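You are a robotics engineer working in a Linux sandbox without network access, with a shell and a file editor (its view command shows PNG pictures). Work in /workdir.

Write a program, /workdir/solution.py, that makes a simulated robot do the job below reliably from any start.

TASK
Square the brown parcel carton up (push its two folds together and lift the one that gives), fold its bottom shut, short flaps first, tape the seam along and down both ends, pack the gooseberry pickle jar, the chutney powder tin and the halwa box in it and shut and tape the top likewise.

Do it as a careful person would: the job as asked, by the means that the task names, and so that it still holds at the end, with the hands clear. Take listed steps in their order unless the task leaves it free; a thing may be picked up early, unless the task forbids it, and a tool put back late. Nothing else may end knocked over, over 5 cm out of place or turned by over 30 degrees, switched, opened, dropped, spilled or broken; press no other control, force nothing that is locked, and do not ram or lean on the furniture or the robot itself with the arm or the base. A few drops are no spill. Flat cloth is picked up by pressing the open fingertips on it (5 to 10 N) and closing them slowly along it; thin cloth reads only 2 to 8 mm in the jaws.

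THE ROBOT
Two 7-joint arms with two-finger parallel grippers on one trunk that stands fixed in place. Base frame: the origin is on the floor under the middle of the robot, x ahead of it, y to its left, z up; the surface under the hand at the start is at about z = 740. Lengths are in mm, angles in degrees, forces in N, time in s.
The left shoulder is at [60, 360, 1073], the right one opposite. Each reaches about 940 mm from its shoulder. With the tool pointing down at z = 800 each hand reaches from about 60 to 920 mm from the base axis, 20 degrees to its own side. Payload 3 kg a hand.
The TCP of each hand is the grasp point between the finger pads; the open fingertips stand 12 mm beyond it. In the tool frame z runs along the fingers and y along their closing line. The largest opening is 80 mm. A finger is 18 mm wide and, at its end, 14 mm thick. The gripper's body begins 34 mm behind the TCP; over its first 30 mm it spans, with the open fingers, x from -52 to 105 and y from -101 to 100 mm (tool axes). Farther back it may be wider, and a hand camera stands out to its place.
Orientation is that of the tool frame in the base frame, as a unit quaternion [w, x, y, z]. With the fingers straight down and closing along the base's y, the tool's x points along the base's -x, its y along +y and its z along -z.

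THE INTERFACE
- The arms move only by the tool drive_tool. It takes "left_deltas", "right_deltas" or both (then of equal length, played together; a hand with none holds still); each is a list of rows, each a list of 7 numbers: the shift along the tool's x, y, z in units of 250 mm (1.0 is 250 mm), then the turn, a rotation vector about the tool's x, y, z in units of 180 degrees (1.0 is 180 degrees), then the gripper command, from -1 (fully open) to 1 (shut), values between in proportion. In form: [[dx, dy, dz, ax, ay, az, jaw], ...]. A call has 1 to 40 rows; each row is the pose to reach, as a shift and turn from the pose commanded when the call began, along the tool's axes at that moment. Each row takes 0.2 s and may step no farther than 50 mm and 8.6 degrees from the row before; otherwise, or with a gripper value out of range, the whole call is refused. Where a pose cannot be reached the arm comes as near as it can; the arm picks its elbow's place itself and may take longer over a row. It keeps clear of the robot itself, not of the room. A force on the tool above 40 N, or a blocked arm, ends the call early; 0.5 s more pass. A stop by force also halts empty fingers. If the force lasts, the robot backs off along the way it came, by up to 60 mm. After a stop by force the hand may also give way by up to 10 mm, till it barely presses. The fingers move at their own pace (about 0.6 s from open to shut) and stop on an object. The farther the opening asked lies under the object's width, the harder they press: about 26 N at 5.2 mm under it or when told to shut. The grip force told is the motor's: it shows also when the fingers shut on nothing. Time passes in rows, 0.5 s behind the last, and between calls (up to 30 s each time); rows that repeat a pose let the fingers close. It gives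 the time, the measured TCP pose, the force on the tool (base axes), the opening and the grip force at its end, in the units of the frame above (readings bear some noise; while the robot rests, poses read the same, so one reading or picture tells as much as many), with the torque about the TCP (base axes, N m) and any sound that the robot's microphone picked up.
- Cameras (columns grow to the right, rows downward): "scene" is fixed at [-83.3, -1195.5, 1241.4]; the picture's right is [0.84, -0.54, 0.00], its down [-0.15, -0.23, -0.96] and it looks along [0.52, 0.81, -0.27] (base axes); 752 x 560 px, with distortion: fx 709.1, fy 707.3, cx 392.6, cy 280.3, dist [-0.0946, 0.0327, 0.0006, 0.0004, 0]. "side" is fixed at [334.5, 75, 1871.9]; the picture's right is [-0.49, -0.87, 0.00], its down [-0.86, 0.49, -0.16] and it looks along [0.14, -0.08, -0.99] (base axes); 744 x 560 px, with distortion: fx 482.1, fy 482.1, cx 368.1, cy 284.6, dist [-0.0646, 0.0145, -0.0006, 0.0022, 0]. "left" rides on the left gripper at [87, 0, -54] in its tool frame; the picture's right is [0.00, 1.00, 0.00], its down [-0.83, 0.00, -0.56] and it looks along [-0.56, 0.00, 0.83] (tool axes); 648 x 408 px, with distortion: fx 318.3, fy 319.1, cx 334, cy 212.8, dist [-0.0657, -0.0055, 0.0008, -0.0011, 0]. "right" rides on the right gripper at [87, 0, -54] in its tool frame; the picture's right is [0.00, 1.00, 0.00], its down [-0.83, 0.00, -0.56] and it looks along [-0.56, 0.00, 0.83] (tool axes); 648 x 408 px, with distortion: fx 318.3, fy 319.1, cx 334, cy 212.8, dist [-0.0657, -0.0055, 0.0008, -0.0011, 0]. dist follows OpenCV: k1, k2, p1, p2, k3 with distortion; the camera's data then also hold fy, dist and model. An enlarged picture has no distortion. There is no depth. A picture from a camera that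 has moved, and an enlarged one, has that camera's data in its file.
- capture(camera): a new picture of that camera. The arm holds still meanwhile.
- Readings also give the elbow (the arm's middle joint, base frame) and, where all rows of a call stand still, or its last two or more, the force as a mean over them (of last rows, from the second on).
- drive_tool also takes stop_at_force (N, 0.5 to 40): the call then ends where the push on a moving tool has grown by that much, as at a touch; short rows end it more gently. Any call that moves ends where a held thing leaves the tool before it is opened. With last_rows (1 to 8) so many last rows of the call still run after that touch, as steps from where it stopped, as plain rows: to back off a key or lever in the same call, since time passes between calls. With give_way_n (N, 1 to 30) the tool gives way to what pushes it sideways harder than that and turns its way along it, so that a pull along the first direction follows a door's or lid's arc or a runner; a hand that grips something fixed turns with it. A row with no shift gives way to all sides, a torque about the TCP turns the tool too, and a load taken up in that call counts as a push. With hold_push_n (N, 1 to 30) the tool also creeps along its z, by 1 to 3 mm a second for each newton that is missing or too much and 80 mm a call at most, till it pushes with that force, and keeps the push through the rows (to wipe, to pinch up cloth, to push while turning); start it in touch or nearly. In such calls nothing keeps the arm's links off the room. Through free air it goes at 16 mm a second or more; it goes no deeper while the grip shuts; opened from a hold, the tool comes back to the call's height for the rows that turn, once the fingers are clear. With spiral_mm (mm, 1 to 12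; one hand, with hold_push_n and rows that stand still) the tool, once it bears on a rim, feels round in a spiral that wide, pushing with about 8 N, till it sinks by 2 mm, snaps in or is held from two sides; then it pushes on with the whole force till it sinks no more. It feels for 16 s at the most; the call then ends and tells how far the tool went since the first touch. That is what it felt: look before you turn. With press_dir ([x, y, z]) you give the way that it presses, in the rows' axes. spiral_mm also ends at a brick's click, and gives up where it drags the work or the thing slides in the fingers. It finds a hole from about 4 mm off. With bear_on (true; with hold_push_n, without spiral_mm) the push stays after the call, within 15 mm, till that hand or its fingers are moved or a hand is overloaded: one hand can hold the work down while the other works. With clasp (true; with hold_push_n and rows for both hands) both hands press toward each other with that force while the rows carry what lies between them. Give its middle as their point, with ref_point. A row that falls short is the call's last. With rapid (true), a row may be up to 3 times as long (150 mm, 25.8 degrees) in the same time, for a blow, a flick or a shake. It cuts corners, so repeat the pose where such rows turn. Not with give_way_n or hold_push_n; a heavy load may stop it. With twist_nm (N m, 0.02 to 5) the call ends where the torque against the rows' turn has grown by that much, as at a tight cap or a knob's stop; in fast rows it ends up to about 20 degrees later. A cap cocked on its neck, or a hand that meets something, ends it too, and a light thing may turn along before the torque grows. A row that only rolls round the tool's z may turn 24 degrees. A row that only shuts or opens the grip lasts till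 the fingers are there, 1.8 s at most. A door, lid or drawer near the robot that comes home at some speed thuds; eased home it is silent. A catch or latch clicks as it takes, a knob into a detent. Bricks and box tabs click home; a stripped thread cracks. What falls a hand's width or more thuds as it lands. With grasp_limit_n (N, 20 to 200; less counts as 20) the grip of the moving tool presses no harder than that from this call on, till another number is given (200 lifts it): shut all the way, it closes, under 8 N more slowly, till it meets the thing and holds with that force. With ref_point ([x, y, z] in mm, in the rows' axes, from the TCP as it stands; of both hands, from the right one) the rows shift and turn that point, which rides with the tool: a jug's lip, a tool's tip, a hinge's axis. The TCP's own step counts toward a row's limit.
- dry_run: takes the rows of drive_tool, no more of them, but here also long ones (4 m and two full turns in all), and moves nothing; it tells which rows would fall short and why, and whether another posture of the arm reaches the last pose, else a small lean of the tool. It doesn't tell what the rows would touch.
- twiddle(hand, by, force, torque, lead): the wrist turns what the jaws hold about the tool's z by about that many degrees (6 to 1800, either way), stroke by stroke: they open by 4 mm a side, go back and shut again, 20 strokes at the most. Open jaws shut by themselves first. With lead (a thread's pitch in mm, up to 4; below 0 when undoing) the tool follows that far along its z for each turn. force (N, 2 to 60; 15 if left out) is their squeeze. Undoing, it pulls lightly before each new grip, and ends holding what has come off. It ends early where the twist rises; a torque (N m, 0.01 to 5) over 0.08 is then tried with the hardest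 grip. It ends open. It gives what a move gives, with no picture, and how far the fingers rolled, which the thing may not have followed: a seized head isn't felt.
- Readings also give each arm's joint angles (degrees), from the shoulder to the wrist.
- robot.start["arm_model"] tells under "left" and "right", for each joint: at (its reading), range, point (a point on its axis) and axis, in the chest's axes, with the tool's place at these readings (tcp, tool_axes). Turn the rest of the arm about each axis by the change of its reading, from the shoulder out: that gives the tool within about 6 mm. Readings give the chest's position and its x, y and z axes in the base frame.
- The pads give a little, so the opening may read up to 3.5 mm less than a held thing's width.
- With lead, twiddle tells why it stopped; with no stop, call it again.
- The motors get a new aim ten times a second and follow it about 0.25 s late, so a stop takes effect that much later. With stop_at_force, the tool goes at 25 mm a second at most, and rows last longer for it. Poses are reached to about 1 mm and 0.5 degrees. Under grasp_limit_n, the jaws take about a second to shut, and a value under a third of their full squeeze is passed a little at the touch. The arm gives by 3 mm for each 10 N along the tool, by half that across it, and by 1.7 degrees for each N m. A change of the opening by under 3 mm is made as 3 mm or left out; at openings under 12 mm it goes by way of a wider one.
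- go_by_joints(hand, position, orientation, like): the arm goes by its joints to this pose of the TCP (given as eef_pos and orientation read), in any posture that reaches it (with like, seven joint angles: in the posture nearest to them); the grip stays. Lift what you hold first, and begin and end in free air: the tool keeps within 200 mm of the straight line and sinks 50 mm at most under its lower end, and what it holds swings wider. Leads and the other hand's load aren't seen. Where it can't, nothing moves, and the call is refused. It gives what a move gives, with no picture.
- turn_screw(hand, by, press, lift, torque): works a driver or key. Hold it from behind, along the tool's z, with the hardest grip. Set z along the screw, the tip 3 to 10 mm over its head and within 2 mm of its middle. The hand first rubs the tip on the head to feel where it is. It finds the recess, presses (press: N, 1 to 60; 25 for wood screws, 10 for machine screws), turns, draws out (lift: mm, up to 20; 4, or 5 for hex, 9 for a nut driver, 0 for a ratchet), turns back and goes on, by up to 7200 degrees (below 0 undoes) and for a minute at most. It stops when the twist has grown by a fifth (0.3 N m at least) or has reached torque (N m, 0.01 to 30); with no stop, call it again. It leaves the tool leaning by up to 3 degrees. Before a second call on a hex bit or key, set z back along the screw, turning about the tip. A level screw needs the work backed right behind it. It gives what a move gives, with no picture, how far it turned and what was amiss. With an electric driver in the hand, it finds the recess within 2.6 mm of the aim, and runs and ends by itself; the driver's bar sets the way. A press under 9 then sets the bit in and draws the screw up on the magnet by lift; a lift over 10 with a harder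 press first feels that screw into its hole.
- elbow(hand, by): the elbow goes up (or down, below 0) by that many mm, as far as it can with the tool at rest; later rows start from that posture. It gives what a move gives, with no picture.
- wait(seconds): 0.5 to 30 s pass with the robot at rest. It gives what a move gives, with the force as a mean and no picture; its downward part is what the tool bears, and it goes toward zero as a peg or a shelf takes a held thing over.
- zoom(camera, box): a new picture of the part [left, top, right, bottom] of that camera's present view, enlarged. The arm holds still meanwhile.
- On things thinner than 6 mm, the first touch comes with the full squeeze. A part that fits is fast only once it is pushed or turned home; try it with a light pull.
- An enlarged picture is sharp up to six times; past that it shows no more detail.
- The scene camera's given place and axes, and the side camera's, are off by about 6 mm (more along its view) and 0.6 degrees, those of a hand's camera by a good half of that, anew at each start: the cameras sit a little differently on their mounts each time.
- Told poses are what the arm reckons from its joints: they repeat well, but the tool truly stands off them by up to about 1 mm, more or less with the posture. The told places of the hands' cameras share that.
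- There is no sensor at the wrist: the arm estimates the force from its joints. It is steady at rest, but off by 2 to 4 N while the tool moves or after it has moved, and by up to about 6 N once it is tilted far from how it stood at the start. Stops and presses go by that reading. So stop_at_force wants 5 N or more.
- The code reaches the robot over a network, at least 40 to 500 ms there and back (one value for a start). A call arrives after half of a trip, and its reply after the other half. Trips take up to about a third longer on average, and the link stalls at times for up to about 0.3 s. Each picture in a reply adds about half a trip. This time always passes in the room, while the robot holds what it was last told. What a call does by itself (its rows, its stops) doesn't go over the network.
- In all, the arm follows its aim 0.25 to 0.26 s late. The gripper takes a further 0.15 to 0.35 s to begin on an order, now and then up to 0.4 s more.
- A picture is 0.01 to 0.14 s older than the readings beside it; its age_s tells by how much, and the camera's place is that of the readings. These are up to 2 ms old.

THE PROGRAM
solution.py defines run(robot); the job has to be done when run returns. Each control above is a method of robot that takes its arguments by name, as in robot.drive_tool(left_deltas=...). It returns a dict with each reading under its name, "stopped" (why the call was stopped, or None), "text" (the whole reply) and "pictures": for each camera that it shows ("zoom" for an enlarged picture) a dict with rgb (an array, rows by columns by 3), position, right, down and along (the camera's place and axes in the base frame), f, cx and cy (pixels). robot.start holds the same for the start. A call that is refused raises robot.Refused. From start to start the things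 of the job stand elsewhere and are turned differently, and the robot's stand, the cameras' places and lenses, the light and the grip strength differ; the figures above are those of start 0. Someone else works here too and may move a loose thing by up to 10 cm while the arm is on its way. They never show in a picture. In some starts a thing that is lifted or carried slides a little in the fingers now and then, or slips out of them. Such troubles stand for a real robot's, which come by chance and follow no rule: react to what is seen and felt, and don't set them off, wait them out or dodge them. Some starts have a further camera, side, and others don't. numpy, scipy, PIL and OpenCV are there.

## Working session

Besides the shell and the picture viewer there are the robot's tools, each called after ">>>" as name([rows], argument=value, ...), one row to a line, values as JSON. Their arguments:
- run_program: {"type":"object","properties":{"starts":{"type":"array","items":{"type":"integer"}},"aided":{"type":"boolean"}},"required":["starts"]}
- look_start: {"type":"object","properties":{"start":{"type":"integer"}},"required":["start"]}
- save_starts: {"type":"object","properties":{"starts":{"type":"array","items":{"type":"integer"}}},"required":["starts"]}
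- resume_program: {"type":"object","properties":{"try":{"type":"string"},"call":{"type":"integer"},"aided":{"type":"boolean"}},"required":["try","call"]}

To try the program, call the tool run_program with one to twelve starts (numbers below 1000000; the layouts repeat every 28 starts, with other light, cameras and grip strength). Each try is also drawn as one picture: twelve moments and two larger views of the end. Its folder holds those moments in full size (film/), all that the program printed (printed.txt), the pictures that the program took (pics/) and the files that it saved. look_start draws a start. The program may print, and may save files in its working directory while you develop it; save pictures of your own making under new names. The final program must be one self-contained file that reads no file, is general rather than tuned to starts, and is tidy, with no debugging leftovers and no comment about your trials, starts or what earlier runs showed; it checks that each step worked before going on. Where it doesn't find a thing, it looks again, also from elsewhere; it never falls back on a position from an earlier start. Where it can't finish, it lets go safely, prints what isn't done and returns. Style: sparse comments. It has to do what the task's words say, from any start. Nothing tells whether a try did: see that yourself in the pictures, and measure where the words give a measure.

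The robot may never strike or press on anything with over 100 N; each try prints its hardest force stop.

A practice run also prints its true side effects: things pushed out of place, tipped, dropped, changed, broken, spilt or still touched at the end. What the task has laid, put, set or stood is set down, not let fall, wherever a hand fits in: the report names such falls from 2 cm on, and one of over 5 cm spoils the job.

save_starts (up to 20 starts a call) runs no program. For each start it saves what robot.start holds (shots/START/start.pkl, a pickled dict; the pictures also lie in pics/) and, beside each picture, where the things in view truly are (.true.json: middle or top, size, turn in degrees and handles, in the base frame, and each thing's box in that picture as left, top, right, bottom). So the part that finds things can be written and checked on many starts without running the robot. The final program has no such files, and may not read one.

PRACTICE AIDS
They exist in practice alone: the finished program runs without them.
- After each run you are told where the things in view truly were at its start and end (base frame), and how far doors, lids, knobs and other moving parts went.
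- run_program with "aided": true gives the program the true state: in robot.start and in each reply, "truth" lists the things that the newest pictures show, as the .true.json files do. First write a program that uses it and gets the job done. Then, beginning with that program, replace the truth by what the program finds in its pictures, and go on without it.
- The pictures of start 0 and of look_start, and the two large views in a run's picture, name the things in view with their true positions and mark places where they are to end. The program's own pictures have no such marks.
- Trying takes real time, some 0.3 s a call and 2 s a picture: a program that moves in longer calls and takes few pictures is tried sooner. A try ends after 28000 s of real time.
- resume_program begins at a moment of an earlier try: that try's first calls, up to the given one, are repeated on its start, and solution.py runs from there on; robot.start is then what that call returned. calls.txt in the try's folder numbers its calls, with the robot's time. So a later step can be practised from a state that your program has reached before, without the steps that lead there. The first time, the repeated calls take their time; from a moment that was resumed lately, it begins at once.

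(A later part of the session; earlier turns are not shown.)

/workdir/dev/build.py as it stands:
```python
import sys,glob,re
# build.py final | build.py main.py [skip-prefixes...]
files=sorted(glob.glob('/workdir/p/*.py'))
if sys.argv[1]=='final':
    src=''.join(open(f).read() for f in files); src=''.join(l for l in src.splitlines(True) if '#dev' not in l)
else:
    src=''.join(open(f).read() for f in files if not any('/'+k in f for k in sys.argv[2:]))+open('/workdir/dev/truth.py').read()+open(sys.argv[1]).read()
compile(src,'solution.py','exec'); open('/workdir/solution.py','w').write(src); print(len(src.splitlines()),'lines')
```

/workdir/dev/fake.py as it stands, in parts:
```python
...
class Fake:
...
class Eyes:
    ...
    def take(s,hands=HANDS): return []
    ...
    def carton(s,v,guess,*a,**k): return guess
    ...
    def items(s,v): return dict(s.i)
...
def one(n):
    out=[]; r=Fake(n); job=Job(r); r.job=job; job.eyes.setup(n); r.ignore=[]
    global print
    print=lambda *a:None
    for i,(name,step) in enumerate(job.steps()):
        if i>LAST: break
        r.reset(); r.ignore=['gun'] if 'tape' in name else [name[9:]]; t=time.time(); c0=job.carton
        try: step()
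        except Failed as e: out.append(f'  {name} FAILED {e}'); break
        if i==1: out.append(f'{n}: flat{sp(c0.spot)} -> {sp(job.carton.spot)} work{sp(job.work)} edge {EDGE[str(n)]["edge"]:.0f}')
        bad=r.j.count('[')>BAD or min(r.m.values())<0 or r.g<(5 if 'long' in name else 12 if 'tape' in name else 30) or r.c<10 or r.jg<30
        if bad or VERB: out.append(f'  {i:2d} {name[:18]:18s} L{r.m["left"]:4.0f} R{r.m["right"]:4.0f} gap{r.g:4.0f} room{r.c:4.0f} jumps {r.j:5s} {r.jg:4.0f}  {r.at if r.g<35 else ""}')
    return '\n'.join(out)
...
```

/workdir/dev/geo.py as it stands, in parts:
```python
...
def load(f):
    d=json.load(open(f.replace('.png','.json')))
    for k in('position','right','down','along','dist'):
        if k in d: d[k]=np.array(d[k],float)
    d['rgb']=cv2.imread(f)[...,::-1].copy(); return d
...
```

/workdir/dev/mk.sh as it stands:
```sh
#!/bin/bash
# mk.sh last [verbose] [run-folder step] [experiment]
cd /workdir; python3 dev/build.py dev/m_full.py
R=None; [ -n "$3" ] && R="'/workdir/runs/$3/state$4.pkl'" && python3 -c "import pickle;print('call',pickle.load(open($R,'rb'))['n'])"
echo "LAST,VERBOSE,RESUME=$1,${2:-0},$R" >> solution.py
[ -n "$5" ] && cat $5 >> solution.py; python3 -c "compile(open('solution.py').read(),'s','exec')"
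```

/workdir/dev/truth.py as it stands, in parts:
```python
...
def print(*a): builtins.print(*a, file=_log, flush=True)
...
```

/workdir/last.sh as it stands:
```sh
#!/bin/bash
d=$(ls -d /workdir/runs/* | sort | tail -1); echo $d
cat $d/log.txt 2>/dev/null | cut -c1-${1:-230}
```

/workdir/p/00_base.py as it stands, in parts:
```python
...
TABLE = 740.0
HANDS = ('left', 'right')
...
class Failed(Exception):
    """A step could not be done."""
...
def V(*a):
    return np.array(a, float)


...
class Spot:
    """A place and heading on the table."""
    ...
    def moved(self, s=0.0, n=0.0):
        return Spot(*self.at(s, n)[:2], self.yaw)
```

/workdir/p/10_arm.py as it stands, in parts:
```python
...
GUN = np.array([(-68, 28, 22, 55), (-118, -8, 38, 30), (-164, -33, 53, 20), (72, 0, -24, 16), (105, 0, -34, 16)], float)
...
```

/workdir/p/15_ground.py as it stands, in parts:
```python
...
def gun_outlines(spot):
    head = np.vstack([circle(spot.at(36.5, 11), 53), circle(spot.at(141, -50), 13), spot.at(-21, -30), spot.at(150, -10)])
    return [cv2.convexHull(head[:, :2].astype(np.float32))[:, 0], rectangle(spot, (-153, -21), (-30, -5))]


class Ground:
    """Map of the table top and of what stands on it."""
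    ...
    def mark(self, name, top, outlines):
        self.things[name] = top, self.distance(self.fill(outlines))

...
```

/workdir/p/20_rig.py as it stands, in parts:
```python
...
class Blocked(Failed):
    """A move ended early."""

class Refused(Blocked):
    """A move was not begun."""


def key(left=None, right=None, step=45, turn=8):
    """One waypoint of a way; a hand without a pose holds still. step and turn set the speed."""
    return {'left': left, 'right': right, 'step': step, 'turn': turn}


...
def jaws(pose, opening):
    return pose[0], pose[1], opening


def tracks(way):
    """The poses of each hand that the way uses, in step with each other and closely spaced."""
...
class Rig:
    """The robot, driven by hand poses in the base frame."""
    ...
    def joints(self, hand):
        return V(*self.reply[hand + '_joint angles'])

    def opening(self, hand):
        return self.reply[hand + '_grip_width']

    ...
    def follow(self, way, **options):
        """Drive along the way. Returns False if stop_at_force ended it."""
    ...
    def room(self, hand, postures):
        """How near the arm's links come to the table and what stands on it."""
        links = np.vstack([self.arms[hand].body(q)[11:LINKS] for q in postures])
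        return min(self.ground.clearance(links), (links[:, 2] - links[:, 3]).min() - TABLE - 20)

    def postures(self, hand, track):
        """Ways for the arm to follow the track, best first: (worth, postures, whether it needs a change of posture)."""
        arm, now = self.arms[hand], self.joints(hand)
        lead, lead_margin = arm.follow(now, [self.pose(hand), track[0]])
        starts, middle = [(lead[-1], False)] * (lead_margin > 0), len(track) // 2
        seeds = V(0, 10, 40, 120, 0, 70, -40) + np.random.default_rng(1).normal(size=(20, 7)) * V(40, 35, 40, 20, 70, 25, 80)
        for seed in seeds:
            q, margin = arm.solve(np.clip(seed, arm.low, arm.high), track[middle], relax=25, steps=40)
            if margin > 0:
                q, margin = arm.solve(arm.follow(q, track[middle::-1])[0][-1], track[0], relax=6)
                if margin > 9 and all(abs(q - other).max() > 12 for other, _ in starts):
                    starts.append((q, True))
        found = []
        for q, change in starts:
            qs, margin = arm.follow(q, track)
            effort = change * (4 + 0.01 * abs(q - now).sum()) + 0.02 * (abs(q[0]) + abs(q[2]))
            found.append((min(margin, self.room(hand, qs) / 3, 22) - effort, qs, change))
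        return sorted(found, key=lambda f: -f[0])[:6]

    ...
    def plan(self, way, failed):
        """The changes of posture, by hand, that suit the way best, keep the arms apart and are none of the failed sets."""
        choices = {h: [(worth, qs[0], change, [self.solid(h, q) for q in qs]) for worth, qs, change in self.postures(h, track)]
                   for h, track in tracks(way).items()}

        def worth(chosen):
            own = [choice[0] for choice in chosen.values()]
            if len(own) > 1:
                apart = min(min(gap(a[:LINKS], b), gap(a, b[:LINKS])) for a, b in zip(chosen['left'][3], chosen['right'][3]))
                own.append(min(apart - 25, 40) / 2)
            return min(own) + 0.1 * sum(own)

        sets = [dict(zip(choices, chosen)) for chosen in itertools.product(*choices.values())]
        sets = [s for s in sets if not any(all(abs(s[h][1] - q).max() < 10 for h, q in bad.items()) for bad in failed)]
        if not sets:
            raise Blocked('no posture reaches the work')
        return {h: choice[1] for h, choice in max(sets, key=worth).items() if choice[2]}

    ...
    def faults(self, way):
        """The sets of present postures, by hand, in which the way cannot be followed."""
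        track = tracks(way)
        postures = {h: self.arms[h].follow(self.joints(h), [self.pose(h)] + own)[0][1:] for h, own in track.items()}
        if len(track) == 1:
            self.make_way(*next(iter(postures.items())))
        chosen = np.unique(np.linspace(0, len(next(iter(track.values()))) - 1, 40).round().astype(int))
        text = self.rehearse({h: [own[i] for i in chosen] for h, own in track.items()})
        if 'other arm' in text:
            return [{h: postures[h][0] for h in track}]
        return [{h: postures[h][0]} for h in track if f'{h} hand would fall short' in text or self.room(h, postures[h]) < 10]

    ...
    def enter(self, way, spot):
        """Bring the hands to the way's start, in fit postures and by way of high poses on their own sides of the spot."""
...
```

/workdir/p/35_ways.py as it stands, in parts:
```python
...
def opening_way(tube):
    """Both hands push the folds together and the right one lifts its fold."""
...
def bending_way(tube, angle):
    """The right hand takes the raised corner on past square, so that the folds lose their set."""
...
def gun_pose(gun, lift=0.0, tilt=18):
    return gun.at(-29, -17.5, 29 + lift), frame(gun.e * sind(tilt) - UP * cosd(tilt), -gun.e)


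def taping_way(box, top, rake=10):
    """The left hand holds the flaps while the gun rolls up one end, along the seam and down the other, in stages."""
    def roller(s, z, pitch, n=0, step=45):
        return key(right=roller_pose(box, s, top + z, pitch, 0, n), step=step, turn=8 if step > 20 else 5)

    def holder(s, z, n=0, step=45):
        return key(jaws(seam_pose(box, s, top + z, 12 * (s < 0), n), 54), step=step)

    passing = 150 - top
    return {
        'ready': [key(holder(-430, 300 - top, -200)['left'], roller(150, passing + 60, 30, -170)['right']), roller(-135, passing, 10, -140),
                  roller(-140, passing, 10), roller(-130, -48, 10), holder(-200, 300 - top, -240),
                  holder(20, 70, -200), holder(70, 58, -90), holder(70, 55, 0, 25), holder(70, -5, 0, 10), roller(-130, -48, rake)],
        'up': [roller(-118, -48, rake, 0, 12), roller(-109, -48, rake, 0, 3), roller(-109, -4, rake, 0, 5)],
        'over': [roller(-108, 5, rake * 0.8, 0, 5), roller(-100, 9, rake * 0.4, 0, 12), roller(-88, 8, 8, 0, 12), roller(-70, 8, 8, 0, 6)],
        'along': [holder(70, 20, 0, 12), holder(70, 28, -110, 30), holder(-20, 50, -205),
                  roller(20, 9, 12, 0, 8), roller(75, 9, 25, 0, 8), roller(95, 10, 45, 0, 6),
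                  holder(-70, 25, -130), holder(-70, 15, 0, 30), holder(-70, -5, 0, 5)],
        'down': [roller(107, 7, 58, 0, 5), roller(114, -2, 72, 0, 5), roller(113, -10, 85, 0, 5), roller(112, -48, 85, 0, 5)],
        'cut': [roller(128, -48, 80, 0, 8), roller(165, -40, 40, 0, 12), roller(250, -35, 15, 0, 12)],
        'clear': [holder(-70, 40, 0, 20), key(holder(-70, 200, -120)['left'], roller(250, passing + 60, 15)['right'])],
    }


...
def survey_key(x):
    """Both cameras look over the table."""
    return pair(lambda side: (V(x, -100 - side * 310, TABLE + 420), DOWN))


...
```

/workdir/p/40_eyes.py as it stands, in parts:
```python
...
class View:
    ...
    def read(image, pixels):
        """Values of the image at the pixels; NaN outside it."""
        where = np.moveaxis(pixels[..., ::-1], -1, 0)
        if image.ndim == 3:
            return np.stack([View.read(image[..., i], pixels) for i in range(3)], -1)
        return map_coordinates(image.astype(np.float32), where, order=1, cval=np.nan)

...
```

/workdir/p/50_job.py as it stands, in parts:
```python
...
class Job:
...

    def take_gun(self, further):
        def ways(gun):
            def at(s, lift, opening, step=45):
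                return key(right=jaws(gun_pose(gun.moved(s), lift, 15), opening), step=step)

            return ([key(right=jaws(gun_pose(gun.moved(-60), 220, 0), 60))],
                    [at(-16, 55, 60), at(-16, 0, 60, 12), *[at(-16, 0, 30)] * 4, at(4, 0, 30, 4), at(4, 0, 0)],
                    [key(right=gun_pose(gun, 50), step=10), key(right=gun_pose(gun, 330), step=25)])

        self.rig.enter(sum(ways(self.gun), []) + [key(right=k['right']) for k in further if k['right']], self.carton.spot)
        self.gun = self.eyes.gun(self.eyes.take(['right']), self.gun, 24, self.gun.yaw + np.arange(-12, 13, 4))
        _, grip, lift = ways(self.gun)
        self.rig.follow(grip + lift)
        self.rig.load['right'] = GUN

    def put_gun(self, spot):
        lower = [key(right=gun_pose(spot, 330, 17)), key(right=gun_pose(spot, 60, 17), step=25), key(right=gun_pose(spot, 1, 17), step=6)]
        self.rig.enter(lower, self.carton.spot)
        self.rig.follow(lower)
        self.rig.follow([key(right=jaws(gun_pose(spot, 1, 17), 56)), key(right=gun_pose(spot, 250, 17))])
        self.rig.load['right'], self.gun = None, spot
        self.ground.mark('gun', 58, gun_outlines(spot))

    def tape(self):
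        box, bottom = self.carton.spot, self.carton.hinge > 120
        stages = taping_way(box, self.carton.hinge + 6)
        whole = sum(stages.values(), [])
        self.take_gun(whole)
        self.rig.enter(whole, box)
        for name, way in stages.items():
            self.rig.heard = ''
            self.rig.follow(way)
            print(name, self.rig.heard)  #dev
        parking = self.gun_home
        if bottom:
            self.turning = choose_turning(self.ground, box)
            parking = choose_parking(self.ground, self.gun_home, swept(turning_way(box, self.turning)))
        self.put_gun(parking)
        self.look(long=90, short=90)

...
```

```bash
cd /workdir; cat > dev/s11.py <<'E'
exec(open('/workdir/dev/fake.py').read().split("if __name__")[0])
VERB=1;BAD=1;LAST=int(sys.argv[2]); FIRST=int(sys.argv[3]) if len(sys.argv)>3 else LAST
_p=Rig.postures; _f=Rig.faults
def postures(s,hand,track):
    r=_p(s,hand,track); A=s.arms[hand]
    if s.robot.step>=FIRST:
        builtins.print(' ',hand,'now',s.joints(hand).round().astype(int))
        for w,qs,ch in r:
            M=np.array([np.minimum(q-A.low,A.high-q) for q in qs]); k,j=np.unravel_index(M.argmin(),M.shape)
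            builtins.print(f'    {w:.0f} {"J" if ch else "-"} {qs[0].round().astype(int)} m{A.follow(qs[0],track)[1]:.0f} j{j+1}@{k}/{len(qs)} room{s.room(hand,qs):.0f}')
    return r
def faults(s,way):
    r=_f(s,way)
    if s.robot.step>=FIRST: builtins.print('faults',[{h:q.round().astype(int) for h,q in d.items()} for d in r],s.robot.j[-20:])
    return r
Rig.postures,Rig.faults=postures,faults
builtins.print(one(int(sys.argv[1])).split('\n')[-1])
E
sed -i 's/        r.reset(); r.ignore/        r.step=i; r.reset(); r.ignore/' dev/fake.py; python3 dev/s11.py 0 2 | cut -c1-170 | head -60
```

```text
faults [{'left': array([  85,  -38,  -49,  141,  -25,   62, -209])}] [l0j7]
  left now [ 30 -32   5 128   3  83 -56]
    -15 J [ -80   52  121  139  -41   71 -197] m12 j7@0/66 room-6
  right now [ 31 -42  -8 135  -5  87 -64]
    5 J [ 26 -22 -11 138  -4  63 100] m12 j7@46/66 room155
    5 J [  8 -21   7 138   3  63  95] m12 j7@46/66 room153
    3 J [ 39 -23 -22 138  -9  64 104] m11 j7@65/66 room155
    3 - [ -9 -23  22 138   9  64  89] m3 j7@8/66 room144
faults [{'left': array([ -79,   54,  121,  139,  -43,   72, -196])}] [l0j7]llr
  left now [ -80   52  121  139  -41   71 -197]
    -6 - [ -78   55  120  139  -44   73 -195] m14 j7@0/66 room-6
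  right now [ 26 -22 -11 138  -4  63 100]
    12 - [ 25 -21  -9 138  -4  63 100] m12 j7@46/66 room155
    7 J [  8 -21   7 138   3  63  95] m12 j7@46/66 room153
    5 J [ 39 -23 -22 138  -9  64 104] m11 j7@65/66 room155
    1 J [ -5 -22  18 138   8  64  91] m6 j7@8/66 room146
  push the carton open FAILED no posture reaches the work
```

```bash
cd /workdir; cat > dev/s12.py <<'E'
exec(open('/workdir/dev/fake.py').read().split("if __name__")[0])
def rate(a):
    r=Fake(21); rig=Rig(r,Ground()); b=Spot(*a); o=[]
    for w in (opening_way(b),bending_way(b.moved(60),36)):
        tr=tracks(w)
        for h in HANDS:
            c=[(rig.arms[h].follow(qs[0],tr[h])[1],qs[len(qs)//2][6]) for _,qs,_ in rig.postures(h,tr[h])] or [(-9,0)]
            m,q7=max(c); o.append(f'{max(m,-9):2.0f}'+('+-'[int(q7<0)] if h=='left' else ''))
    return f'{o[0]}{o[2]}|{min(int(o[1]),int(o[3])):2d}'
P=eval(sys.argv[1]); YAWS=eval(sys.argv[2])
builtins.print('          ',''.join(f'{y:^11d}' for y in YAWS))
with Pool(2) as p:
    for x,y in P: builtins.print(f'{x},{y:5d}','  '.join(p.map(rate,[(x,y,w) for w in YAWS])),flush=True)
E
export OMP_NUM_THREADS=1; time python3 dev/s12.py "[(x,y) for x in (450,520,590,650) for y in (60,10,-50,-110,-170)]" "range(246,295,8)"
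```

```text
               246        254        262        270        278        286        294    
450,   60 33+37+|-9  29+34+| 4  20+28+|15  10+24+|22  15-16+|19  17- 7+|21  11--5-|33
450,   10 32+41+|-9  23+37+| 1  14+30+|13   4+24+|21  13-15+|14  15- 6+|26   8- 3-|37
450,  -50 32+47+|-9  19+40+| 0   9+31+|13  10-24+|19  17-15+|19  14- 6+|29   5- 8-|34
450, -110 32+49+|-9  20+41+| 2  12+32+| 8  13-22+|16  17-17+|22  14-10-|26   3- 8-|30
450, -170 28+43+|-9  22+35+| 4  13+27+|10  16-18+|16  17-19+|21  13-17-|25   7-11-|29
520,   60 49+48+|14  40+47+|17  24+42+| 7  15+34+|23   5+25+|20  12-19+|34  17--1-|41
520,   10 47+52+|11  38+49+|11  26+43+|12  11+34+| 9  10-24+|23  17-18+|36  16- 7-|43
520,  -50 44+49+|10  35+48+| 4  26+43+|11  10+34+|17  14-24+|30  17-18+|41  14-11+|48
520, -110 40+44+|11  29+44+| 1  23+39+|12  11+28+|23  16-18+|35  17- 1-|40  13-17-|45
520, -170 33+40+|-1  26+38+|10  20+26+|19  10+22+|29  20-10+|33  18--9-|39  14-19-|43
590,   60 48+52+|24  44+53+|13  41+50+|18  23+47+|27  15+39+|33   7-21+|39  17-11+|46
590,   10 48+50+|19  44+50+|17  37+45+|25  21+43+|29  14+35+|36  14-19+|42  18-10+|49
590,  -50 44+46+|12  37+44+|18  32+43+|29  19+36+|28  13+28+|39  17-10+|46  17- 6-|53
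590, -110 40+41+| 4  33+39+|22  28+34+|30  17+30+|35   9+17+|43  20-11-|51  18- 1-|53
590, -170 35+36+|15  28+34+|25  23+28+|27  14+19+|41  10-11+|48  22-14-|52  19--2-|55
650,   60 43+36+|20  45+47+|19  41+46+|24  28+42+|31  23+41+|36  16+23+|42  16-14+|41
650,   10 41+38+|20  43+44+|20  39+44+|26  26+41+|33  20+35+|39  13+19+|45  18-10+|44
650,  -50 38+38+|19  39+40+|22  34+40+|29  23+36+|37  17+28+|43   9-16+|49  21-14-|47
650, -110 34+33+|16  33+35+|26  28+34+|32  19+29+|40  13+18+|47  12-10+|49  22-15-|47
650, -170 27+24+|21  27+28+|21  22+27+|39  14+19+|45   7+11+|52  11- 5-|51  22-11-|48
real	3m23.038s
user	5m52.824s
sys	0m0.384s
```

```bash
cd /workdir; python3 - <<'E'
s=open('p/20_rig.py').read()
s=s.replace("""            return min(own) + 0.1 * sum(own)

        sets = [dict(zip(choices, chosen)) for chosen in itertools.product(*choices.values())]
        sets = [s for s in sets if not any(all(abs(s[h][1] - q).max() < 10 for h, q in bad.items()) for bad in failed)]
""","""            return min(own) + 0.1 * sum(own) - 30 * sum(all(abs(chosen[h][1] - q).max() < 10 for h, q in bad.items()) for bad in failed)

        sets = [dict(zip(choices, chosen)) for chosen in itertools.product(*choices.values())]
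""").replace("change * (4 + 0.01","change * (6 + 0.01").replace("self.room(h, postures[h]) < 10]","self.room(h, postures[h]) < 5]")
s=s.replace('''suit the way best, keep the arms apart and are none of the failed sets."""''','''suit the way best, keep the arms apart and avoid the failed sets."""''')
open('p/20_rig.py','w').write(s)
E
dev/mk.sh 7 None 069_start21 7 dev/x.py
```

```text
1508 lines
call 58
```

>>> resume_program(try="069_start21", call=58, aided=true)

```text
start 21: the program ran to its end; ended at 193 s after 6 calls; force stops 0; side effects: none; picture: runs/072_start21/film.png
truly, at the start (base frame, mm): brown parcel carton middle [490.0, -10.0, 742.0], turned -90.0 degrees; gooseberry pickle jar middle [606.0, 249.0, 782.0], turned 59.0 degrees; brown parcel carton inside top [445.0, -10.0, 813.0], turned -90.0 degrees; chutney powder tin middle [529.0, 295.0, 783.0], turned 59.0 degrees; halwa box middle [452.0, 341.0, 778.0], turned 59.0 degrees; brown parcel carton back wall middle [490.0, -150.0, 751.0], turned to 178.0 degrees (shut 90.0, open 0.0); brown parcel carton left wall middle [490.0, 20.0, 748.0], turned to 2.0 degrees (shut 90.0, open 0.0); brown parcel carton back bottom flap middle [404.0, -150.0, 751.0], turned to 0.0 degrees (shut 90.0, open 0.0); brown parcel carton right wall middle [490.0, -180.0, 744.0], turned to 2.0 degrees (shut 90.0, open 0.0); brown parcel carton front bottom flap middle [404.0, -10.0, 742.0], turned to 0.0 degrees (shut 90.0, open 0.0); brown parcel carton back top flap middle [576.0, -150.0, 751.0], turned to 0.0 degrees (shut 90.0, open 0.0); brown parcel carton left bottom flap middle [408.0, 20.0, 748.0], turned to 0.0 degrees (shut 90.0, open 0.0); brown parcel carton front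 top flap middle [576.0, -10.0, 742.0], turned to 0.0 degrees (shut 90.0, open 0.0); brown parcel carton right bottom flap middle [408.0, -180.0, 744.0], turned to -0.0 degrees (shut 90.0, open 0.0); brown parcel carton left top flap middle [572.0, 20.0, 748.0], turned to 0.0 degrees (shut 90.0, open 0.0); food board middle [529.0, 295.0, 744.0], turned 59.0 degrees
truly, at the end (base frame, mm): brown parcel carton middle [390.0, -70.0, 861.0], turned -115.0 degrees; gooseberry pickle jar middle [606.0, 249.0, 782.0], turned 59.0 degrees; brown parcel carton inside top [456.0, -100.0, 906.0], turned -115.0 degrees; chutney powder tin middle [529.0, 295.0, 783.0], turned 59.0 degrees; halwa box middle [452.0, 341.0, 778.0], turned 59.0 degrees; blue tape gun middle [510.0, -418.0, 769.0], turned 38.0 degrees; brown parcel carton right wall middle [412.0, -196.0, 861.0], turned to 87.3 degrees (shut 90.0, open 0.0); brown parcel carton right top flap middle [412.0, -196.0, 779.0], turned to 0.0 degrees (shut 90.0, open 0.0); brown parcel carton right bottom flap middle [428.0, -164.0, 909.0], turned to 88.6 degrees (shut 90.0, open 0.0); brown parcel carton back wall middle [518.0, -136.0, 861.0], turned to 92.7 degrees (shut 90.0, open 0.0); brown parcel carton back bottom flap middle [493.0, -124.0, 934.0], turned to 52.1 degrees (shut 90.0, open 0.0); brown parcel carton back top flap middle [517.0, -135.0, 775.0], turned to 1.8 degrees (shut 90.0, open 0.0); brown parcel carton front bottom flap middle [415.0, -81.0, 936.0], turned to 48.8 degrees (shut 90.0, open 0.0); carton leaflet middle [840.0, -380.0, 873.0], turned -102.0 degrees; brown parcel carton left bottom flap middle [481.0, -42.0, 909.0], turned to 88.6 degrees (shut 90.0, open 0.0); brown parcel carton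 front top flap middle [391.0, -71.0, 775.0], turned to 1.3 degrees (shut 90.0, open 0.0)
truly, parts that move: brown parcel carton back wall turns from 90 (shut) to 0 (open) degrees: 178 at the start, 92.7 to 178 on the way, 92.7 at the end; brown parcel carton left wall turns from 90 (shut) to 0 (open) degrees: 2 at the start, 2 to 87.3 on the way, 87.3 at the end; brown parcel carton back bottom flap turns from 90 (shut) to 0 (open) degrees: 0 at the start, 0 to 52.1 on the way, 52.1 at the end; brown parcel carton right wall turns from 90 (shut) to 0 (open) degrees: 2 at the start, 2 to 87.3 on the way, 87.3 at the end; brown parcel carton front bottom flap turns from 90 (shut) to 0 (open) degrees: 0 at the start, 0 to 48.8 on the way, 48.8 at the end; brown parcel carton back top flap turns from 90 (shut) to 0 (open) degrees: 0 at the start, 0 to 1.8 on the way, 1.8 at the end; brown parcel carton left bottom flap turns from 90 (shut) to 0 (open) degrees: 0 at the start, 0 to 88.6 on the way, 88.6 at the end; brown parcel carton front top flap turns from 90 (shut) to 0 (open) degrees: 0 at the start, 0 to 1.3 on the way, 1.3 at the end
```

```bash
cd /workdir; ./last.sh 220
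```

```text
/workdir/runs/072_start21
== 7 tape the bottom #58 t0 real0
gun 0.9861111044883728 0.9032258064516129
  #63 gun (520.6,-381.6,9.4) (0.3,-1.7,-0.6)
   #64 t193 drive  37 L[-1.4  0.1 -0.3] 30 R[ 0.8  0.1 -2. ] 0  stopped in row 28 (right hand): the held thing left the tool; the commanded pose is now th
^^^^^^
  File "solution.py", line 1313, in take_gun
    self.rig.follow(grip + lift)
    ~~~~~~~~~~~~~~~^^^^^^^^^^^^^
  File "solution.py", line 350, in follow
    return all(self.drive({h: own[i:i + 40] for h, own in rows.items()}, options) for i in range(0, total, 40))
  File "solution.py", line 350, in <genexpr>
    return all(self.drive({h: own[i:i + 40] for h, own in rows.items()}, options) for i in range(0, total, 40))
               ~~~~~~~~~~^^^^^^^^^^^^^^^^^^^^^^^^^^^^^^^^^^^^^^^^^^^^^^^^^^^^^^^^
  File "solution.py", line 371, in drive
    raise Blocked(why)
<run_path>.Blocked: stopped in row 28 (right hand): the held thing left the tool; the commanded pose is now the measured one

== end #64 t193 real14
```

```bash
cd /workdir; ls runs/072_start21/film; python3 - <<'E'
from PIL import Image; import glob
f=sorted(glob.glob('runs/072_start21/film/*.png'))[-6:]
im=Image.new('RGB',(1200,660))
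for i,x in enumerate(f):
    a=Image.open(x); w,h=a.size; im.paste(a.crop((int(w*.35),int(h*.35),int(w*.95),h)).resize((400,330)),(i%3*400,i//3*330))
im.save('view/a.png')
E
```

```text
00_177s.png
01_177s.png
02_177s.png
03_193s.png
04_193s.png
05_193s.png
06_193s.png
07_193s.png
08_193s.png
09_193s.png
10_193s.png
11_193s.png
```

View /workdir/view/a.png

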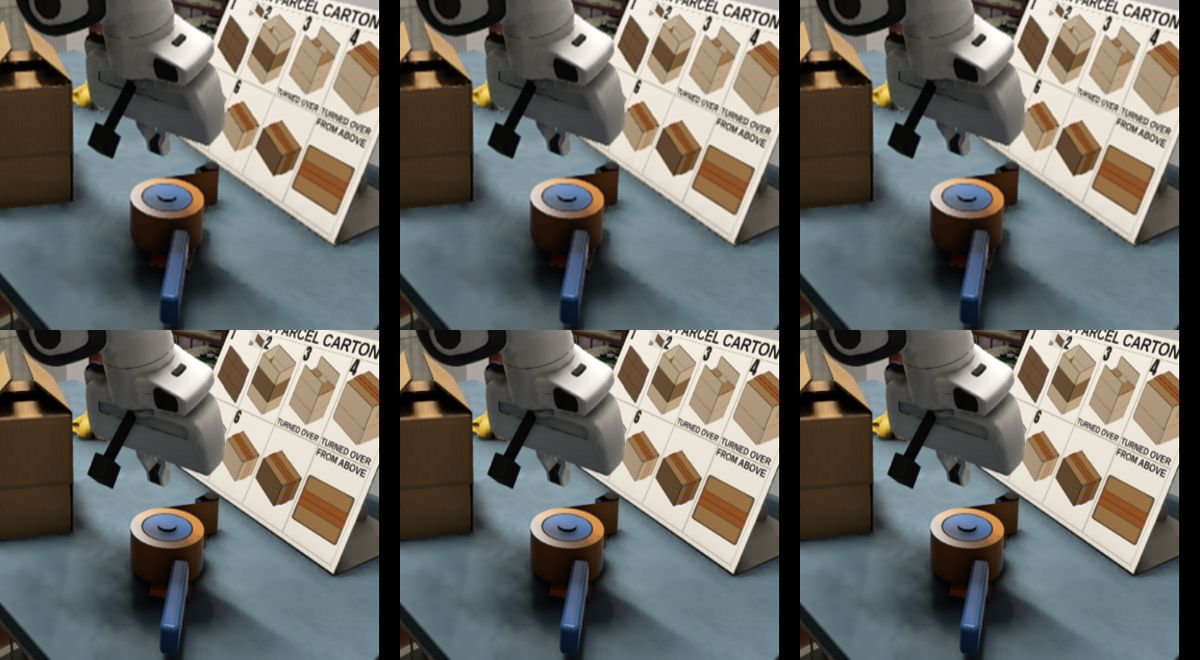

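```bash
cd /workdir; python3 - <<'E'
s=open('p/20_rig.py').read()
s=s.replace('''class Refused(Blocked):
    """A move was not begun."""
''','''class Refused(Blocked):
    """A move was not begun."""


class Slipped(Blocked):
    """What a hand held has left it."""
''').replace("        raise Blocked(why)\n","        raise (Slipped if 'left the tool' in why else Blocked)(why)\n")
open('p/20_rig.py','w').write(s)
s=open('p/35_ways.py').read()
a=s.index("def taping_way")
s=s[:a]+'''def over_gun(gun):
    return key(right=jaws(gun_pose(gun.moved(-60), 220, 0), 60))


def gripping_way(gun):
    """The fingers slide along the handle up to the roll, which then keeps the gun from swivelling: (grip, lift)."""
    def at(s, lift, opening, step=45):
        return key(right=jaws(gun_pose(gun.moved(s), lift), opening), step=step)

    return ([at(-16, 55, 60), at(-16, 0, 60, 12), *[at(-16, 0, 30)] * 4, at(4, 0, 30, 4), at(4, 0, 0)],
            [at(4, 30, 0, 8), at(0, 330, 0, 25)])


'''+s[a:]
open('p/35_ways.py','w').write(s)
s=open('p/50_job.py').read()
a=s.index("    def take_gun"); b=s.index("    def put_gun")
s=s[:a]+'''    def find_gun(self):
        """Bring the right hand over the gun, wherever it lies now."""
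        for _ in range(4):
            self.rig.enter([over_gun(self.gun)] + sum(gripping_way(self.gun), []), self.carton.spot)
            views = self.eyes.take(['right'])
            gun = self.eyes.gun(views, self.gun, 32, self.gun.yaw + np.arange(-16, 17, 4))
            if gun:
                self.gun = gun
                return self.ground.mark('gun', 58, gun_outlines(gun))
            for x in (330, 420):
                self.rig.enter([survey_key(x)], Spot(x, -100, 0))
                views += self.eyes.take()
            self.gun = self.eyes.gun(views, self.gun, 280, range(0, 360, 8)) or self.gun
        raise Failed('the tape gun is not to be seen')

    def take_gun(self):
        for _ in range(5):
            self.find_gun()
            grip, lift = gripping_way(self.gun)
            try:
                self.rig.follow(grip)
                if 18 < self.rig.opening('right') < 26:
                    self.rig.follow(lift)
                    self.rig.load['right'] = GUN
                    return
            except Blocked:
                pass
            p, R, _ = self.rig.aim['right']
            self.rig.follow([key(right=(p, R, 50)), key(right=(V(*p[:2], TABLE + 250), R))])
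        raise Failed('the tape gun cannot be gripped')

'''+s[b:]
s=s.replace("self.take_gun(whole)","self.take_gun()")
open('p/50_job.py','w').write(s)
E
sed -i 's/self.take_gun(whole)/self.take_gun()/; s/; print(rig.robot.fresh.get(.blue tape gun.))//' dev/x.py; dev/mk.sh 7 None 069_start21 7 dev/x.py
```

```text
1541 lines
call 58
```

>>> resume_program(try="069_start21", call=58, aided=true)

```text
start 21: the program ran to its end; ended at 228 s after 41 calls; force stops 0; side effects: parcel back bottom is still touched; parcel front bottom is still touched; parcel gun is still touched; picture: runs/073_start21/film.png
truly, at the start (base frame, mm): brown parcel carton middle [490.0, -10.0, 742.0], turned -90.0 degrees; gooseberry pickle jar middle [606.0, 249.0, 782.0], turned 59.0 degrees; brown parcel carton inside top [445.0, -10.0, 813.0], turned -90.0 degrees; chutney powder tin middle [529.0, 295.0, 783.0], turned 59.0 degrees; halwa box middle [452.0, 341.0, 778.0], turned 59.0 degrees; brown parcel carton back wall middle [490.0, -150.0, 751.0], turned to 178.0 degrees (shut 90.0, open 0.0); brown parcel carton left wall middle [490.0, 20.0, 748.0], turned to 2.0 degrees (shut 90.0, open 0.0); brown parcel carton back bottom flap middle [404.0, -150.0, 751.0], turned to 0.0 degrees (shut 90.0, open 0.0); brown parcel carton right wall middle [490.0, -180.0, 744.0], turned to 2.0 degrees (shut 90.0, open 0.0); brown parcel carton front bottom flap middle [404.0, -10.0, 742.0], turned to 0.0 degrees (shut 90.0, open 0.0); brown parcel carton back top flap middle [576.0, -150.0, 751.0], turned to 0.0 degrees (shut 90.0, open 0.0); brown parcel carton left bottom flap middle [408.0, 20.0, 748.0], turned to 0.0 degrees (shut 90.0, open 0.0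); brown parcel carton front top flap middle [576.0, -10.0, 742.0], turned to 0.0 degrees (shut 90.0, open 0.0); brown parcel carton right bottom flap middle [408.0, -180.0, 744.0], turned to -0.0 degrees (shut 90.0, open 0.0); brown parcel carton left top flap middle [572.0, 20.0, 748.0], turned to 0.0 degrees (shut 90.0, open 0.0); food board middle [529.0, 295.0, 744.0], turned 59.0 degrees
truly, at the end (base frame, mm): brown parcel carton middle [372.0, -60.0, 861.0], turned -117.0 degrees; gooseberry pickle jar middle [606.0, 249.0, 782.0], turned 59.0 degrees; brown parcel carton inside top [436.0, -93.0, 906.0], turned -117.0 degrees; chutney powder tin middle [529.0, 295.0, 783.0], turned 59.0 degrees; halwa box middle [452.0, 341.0, 778.0], turned 59.0 degrees; brown parcel carton right bottom flap middle [405.0, -156.0, 908.0], turned to 89.7 degrees (shut 90.0, open 0.0); blue tape gun middle [522.0, 32.0, 1058.0], turned 23.0 degrees; brown parcel carton back bottom flap middle [465.0, -116.0, 913.0], turned to 88.8 degrees (shut 90.0, open 0.0); brown parcel carton right wall middle [387.0, -187.0, 861.0], turned to 87.2 degrees (shut 90.0, open 0.0); brown parcel carton front bottom flap middle [404.0, -77.0, 912.0], turned to 90.0 degrees (shut 90.0, open 0.0); brown parcel carton back wall middle [496.0, -132.0, 861.0], turned to 92.8 degrees (shut 90.0, open 0.0); brown parcel carton left bottom flap middle [463.0, -37.0, 908.0], turned to 89.7 degrees (shut 90.0, open 0.0); brown parcel carton right top flap middle [387.0, -187.0, 779.0], turned to 0.0 degrees (shut 90.0, open 0.0); brown parcel carton back top flap middle [496.0, -132.0, 775.0], turned to 1.3 degrees (shut 90.0, open 0.0); brown parcel carton left wall middle [481.0, -6.0, 861.0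], turned to 87.2 degrees (shut 90.0, open 0.0); brown parcel carton front top flap middle [373.0, -61.0, 775.0], turned to 2.2 degrees (shut 90.0, open 0.0)
truly, parts that move: brown parcel carton back wall turns from 90 (shut) to 0 (open) degrees: 178 at the start, 92.7 to 178 on the way, 92.8 at the end; brown parcel carton left wall turns from 90 (shut) to 0 (open) degrees: 2 at the start, 2 to 87.3 on the way, 87.2 at the end; brown parcel carton back bottom flap turns from 90 (shut) to 0 (open) degrees: 0 at the start, 0 to 88.8 on the way, 88.8 at the end; brown parcel carton right wall turns from 90 (shut) to 0 (open) degrees: 2 at the start, 2 to 87.3 on the way, 87.2 at the end; brown parcel carton front bottom flap turns from 90 (shut) to 0 (open) degrees: 0 at the start, 0 to 90 on the way, 90 at the end; brown parcel carton back top flap turns from 90 (shut) to 0 (open) degrees: 0 at the start, 0 to 1.8 on the way, 1.3 at the end; brown parcel carton left bottom flap turns from 90 (shut) to 0 (open) degrees: 0 at the start, 0 to 89.7 on the way, 89.7 at the end; brown parcel carton front top flap turns from 90 (shut) to 0 (open) degrees: 0 at the start, 0 to 2.2 on the way, 2.2 at the end
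```

```bash
cd /workdir; ./last.sh 220
```

```text
/workdir/runs/073_start21
== 7 tape the bottom #58 t0 real0
gun 0.9950426816940308 0.9032258064516129
  #62 gun (520.7,-381.3,9.4) (0.5,-1.4,-0.6)
  #65 lifted R(190,321,359) FR[ 0.2  1.4 -6.2] FL[ 0.1  0.4 -0.3] T-0.09 w22.0 c[30.5 17.  -0.1] h[-63.5   0.3   0.5] (1.1,-0.8,-0.1) bb=52 fb=49 
   #66 dry left hand would fall short: row 13, 14, 15, 16, 17, 18, 19, 20, 21, 22, 23, 24 (row 13: joint 3, 7 at its end (1 is at the shoulder); short by 66.0 mm and 4.0 degrees; another posture of the arm reaches the la
   #67 t198 go_by left 0 L[-1.2 -0.8  1.2] 30 R[ 0.6 -0.9 -4.4] 22   q[-46. -10.  54. 135.  10.  80.  28.]
   #68 t200 go_by left 0 L[-0.1  1.  -1.6] 30 R[ 0.1 -0.3 -4.4] 22   q[-44. -30.  32. 139.  26.  76.  41.]
   #69 t202 go_by right 0 L[0.8 1.2 0.8] 30 R[ 2.3  1.4 -3.6] 22   q[-33. -25.  24. 148.  52. 111. -27.]
   #70 t203 go_by right 0 L[-0.9  0.7  0.1] 30 R[ 1.2 -0.3 -5.1] 22   q[-36. -30.  23. 150.  27. 132. -18.]
  #75 ready R(-132,0,130) FR[-2.3 -1.3 -4.8] FL[-0.3  1.9 17.3] T0.14 w22.0 c[30.  17.1  4.9] h[-61.7  -0.3  -9.3] (3.1,-21.9,-3.0) bb=89 fb=90 
  #77 (-118, -48) R(-121,1,129) FR[-2.8 -0.4 -4.7] FL[-0.7  1.5 17.8] T-0.04 w22.0 c[30.7 17.6  5.1] h[-62.2   0.  -10.1] (3.1,-21.9,-3.0) bb=89 fb=90 
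  #79 (-114, -48) R(-116,1,130) FR[-3.7 -0.5 -5.8] FL[-0.6  1.6 17.7] T0.10 w22.0 c[30.2 17.5  4.8] h[-62.6  -0.1 -10.3] (3.1,-21.9,-3.0) bb=89 fb=90 
  #81 (-111, -48) R(-113,1,129) FR[-3.2 -0.2 -6.3] FL[-0.6  1.7 17.3] T0.33 w22.0 c[30.7 17.5  5.2] h[-62.2   0.   -9.9] (3.1,-21.9,-3.0) bb=89 fb=90 
  #83 (-108, -48) R(-110,0,130) FR[-2.9  0.  -6.3] FL[-0.3  1.5 17.6] T0.16 w22.0 c[30.1 17.2  4.8] h[-62.7  -0.1  -9.4] (3.1,-21.9,-3.0) bb=89 fb=90 
  #85 (-105, -48) R(-109,-0,130) FR[-3.3  0.2 -6. ] FL[-0.5  1.5 17.7] T0.43 w22.0 c[30.1 16.9  5. ] h[-61.8   0.2  -9.4] (3.1,-21.9,-3.0) bb=89 fb=90 
  #87 (-102, -48) R(-109,1,130) FR[-5.2 -0.5 -6.3] FL[-0.6  1.4 17.8] T0.55 w22.0 c[30.3 17.3  5.2] h[-62.    0.4  -9.4] (3.2,-22.1,-3.1) bb=89 fb=90 
  #89 (-102, -40) R(-108,2,137) FR[-4.9  0.4 -7.9] FL[-0.4  1.9 17.6] T0.76 w22.0 c[30.  17.6  5.2] h[-62.4  -0.1  -9.8] (3.2,-22.1,-3.1) bb=89 fb=90 
  #91 (-102, -32) R(-108,2,145) FR[-4.8 -0.1 -7.1] FL[-0.1  1.6 17.7] T0.69 w22.0 c[30.2 17.6  5.3] h[-62.2  -0.1  -9.7] (3.2,-22.1,-3.1) bb=89 fb=90 
  #93 (-102, -24) R(-107,2,153) FR[-4.2  0.2 -7.6] FL[-0.1  1.7 17.3] T0.60 w22.0 c[30.1 18.1  5. ] h[-61.5  -0.8  -9.6] (3.2,-22.1,-3.1) bb=89 fb=90 
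  #95 (-102, -16) R(-108,2,161) FR[-3.7  0.3 -8.1] FL[-0.2  1.7 17.4] T0.83 w22.0 c[29.8 17.6  4.4] h[-61.8  -0.7  -9.4] (3.2,-22.1,-3.1) bb=89 fb=90 
  #97 (-102, -8) R(-107,1,170) FR[-3.3 -0.1 -7.2] FL[-0.4  1.4 17.4] T0.64 w22.0 c[30.  17.9  4.6] h[-61.7  -1.  -10.1] (3.2,-22.1,-3.1) bb=89 fb=90 
  #99 (-125, -8) R(-126,0,169) FR[ 1.  -0.6 -4.9] FL[ 0.   1.4 17.7] T0.17 w22.0 c[30.5 17.2  5.5] h[-62.1   0.2  -9.7] (3.2,-22.1,-3.1) bb=89 fb=90 
== end #99 t228 real85
```

```bash
cd /workdir; ls; wc -l p/*.py dev/*.py; cat dev/mk.sh; cat last.sh
```

```text
cl.py
dev
exp1.py
exp2.py
exp3.py
fl.py
fp.py
gun.py
kin.py
kt.py
kt10.py
kt2.py
kt3.py
kt4.py
kt5.py
kt6.py
kt7.py
kt8.py
kt9.py
last.sh
lay.py
lib0.py
lib1.py
log.txt
mont.py
off.py
p
pics
pk.py
runs
shots
solution.py
sq.py
start0
t1.py
view
   107 p/00_base.py
    93 p/10_arm.py
    65 p/15_ground.py
   235 p/20_rig.py
    76 p/30_poses.py
   188 p/35_ways.py
    85 p/38_models.py
   280 p/40_eyes.py
    94 p/45_layout.py
   200 p/50_job.py
     8 dev/build.py
    34 dev/col.py
    91 dev/fake.py
    43 dev/geo.py
    75 dev/m_full.py
    14 dev/m_jump.py
    16 dev/m_survey.py
    26 dev/pv.py
    12 dev/s1.py
    10 dev/s10.py
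    17 dev/s11.py
    13 dev/s12.py
    16 dev/s2.py
    11 dev/s3.py
    27 dev/s4.py
    19 dev/s5.py
    11 dev/s6.py
    16 dev/s7.py
    15 dev/s8.py
    23 dev/s9.py
    40 dev/scan.py
    16 dev/t1.py
    17 dev/t2.py
    43 dev/truth.py
    20 dev/v1.py
    15 dev/v2.py
    24 dev/x.py
  2095 total
#!/bin/bash
# mk.sh last [verbose] [run-folder step] [experiment]
cd /workdir; python3 dev/build.py dev/m_full.py
R=None; [ -n "$3" ] && R="'/workdir/runs/$3/state$4.pkl'" && python3 -c "import pickle;print('call',pickle.load(open($R,'rb'))['n'])"
echo "LAST,VERBOSE,RESUME=$1,${2:-0},$R" >> solution.py
[ -n "$5" ] && cat $5 >> solution.py; python3 -c "compile(open('solution.py').read(),'s','exec')"
#!/bin/bash
d=$(ls -d /workdir/runs/* | sort | tail -1); echo $d
cat $d/log.txt 2>/dev/null | cut -c1-${1:-230}
```

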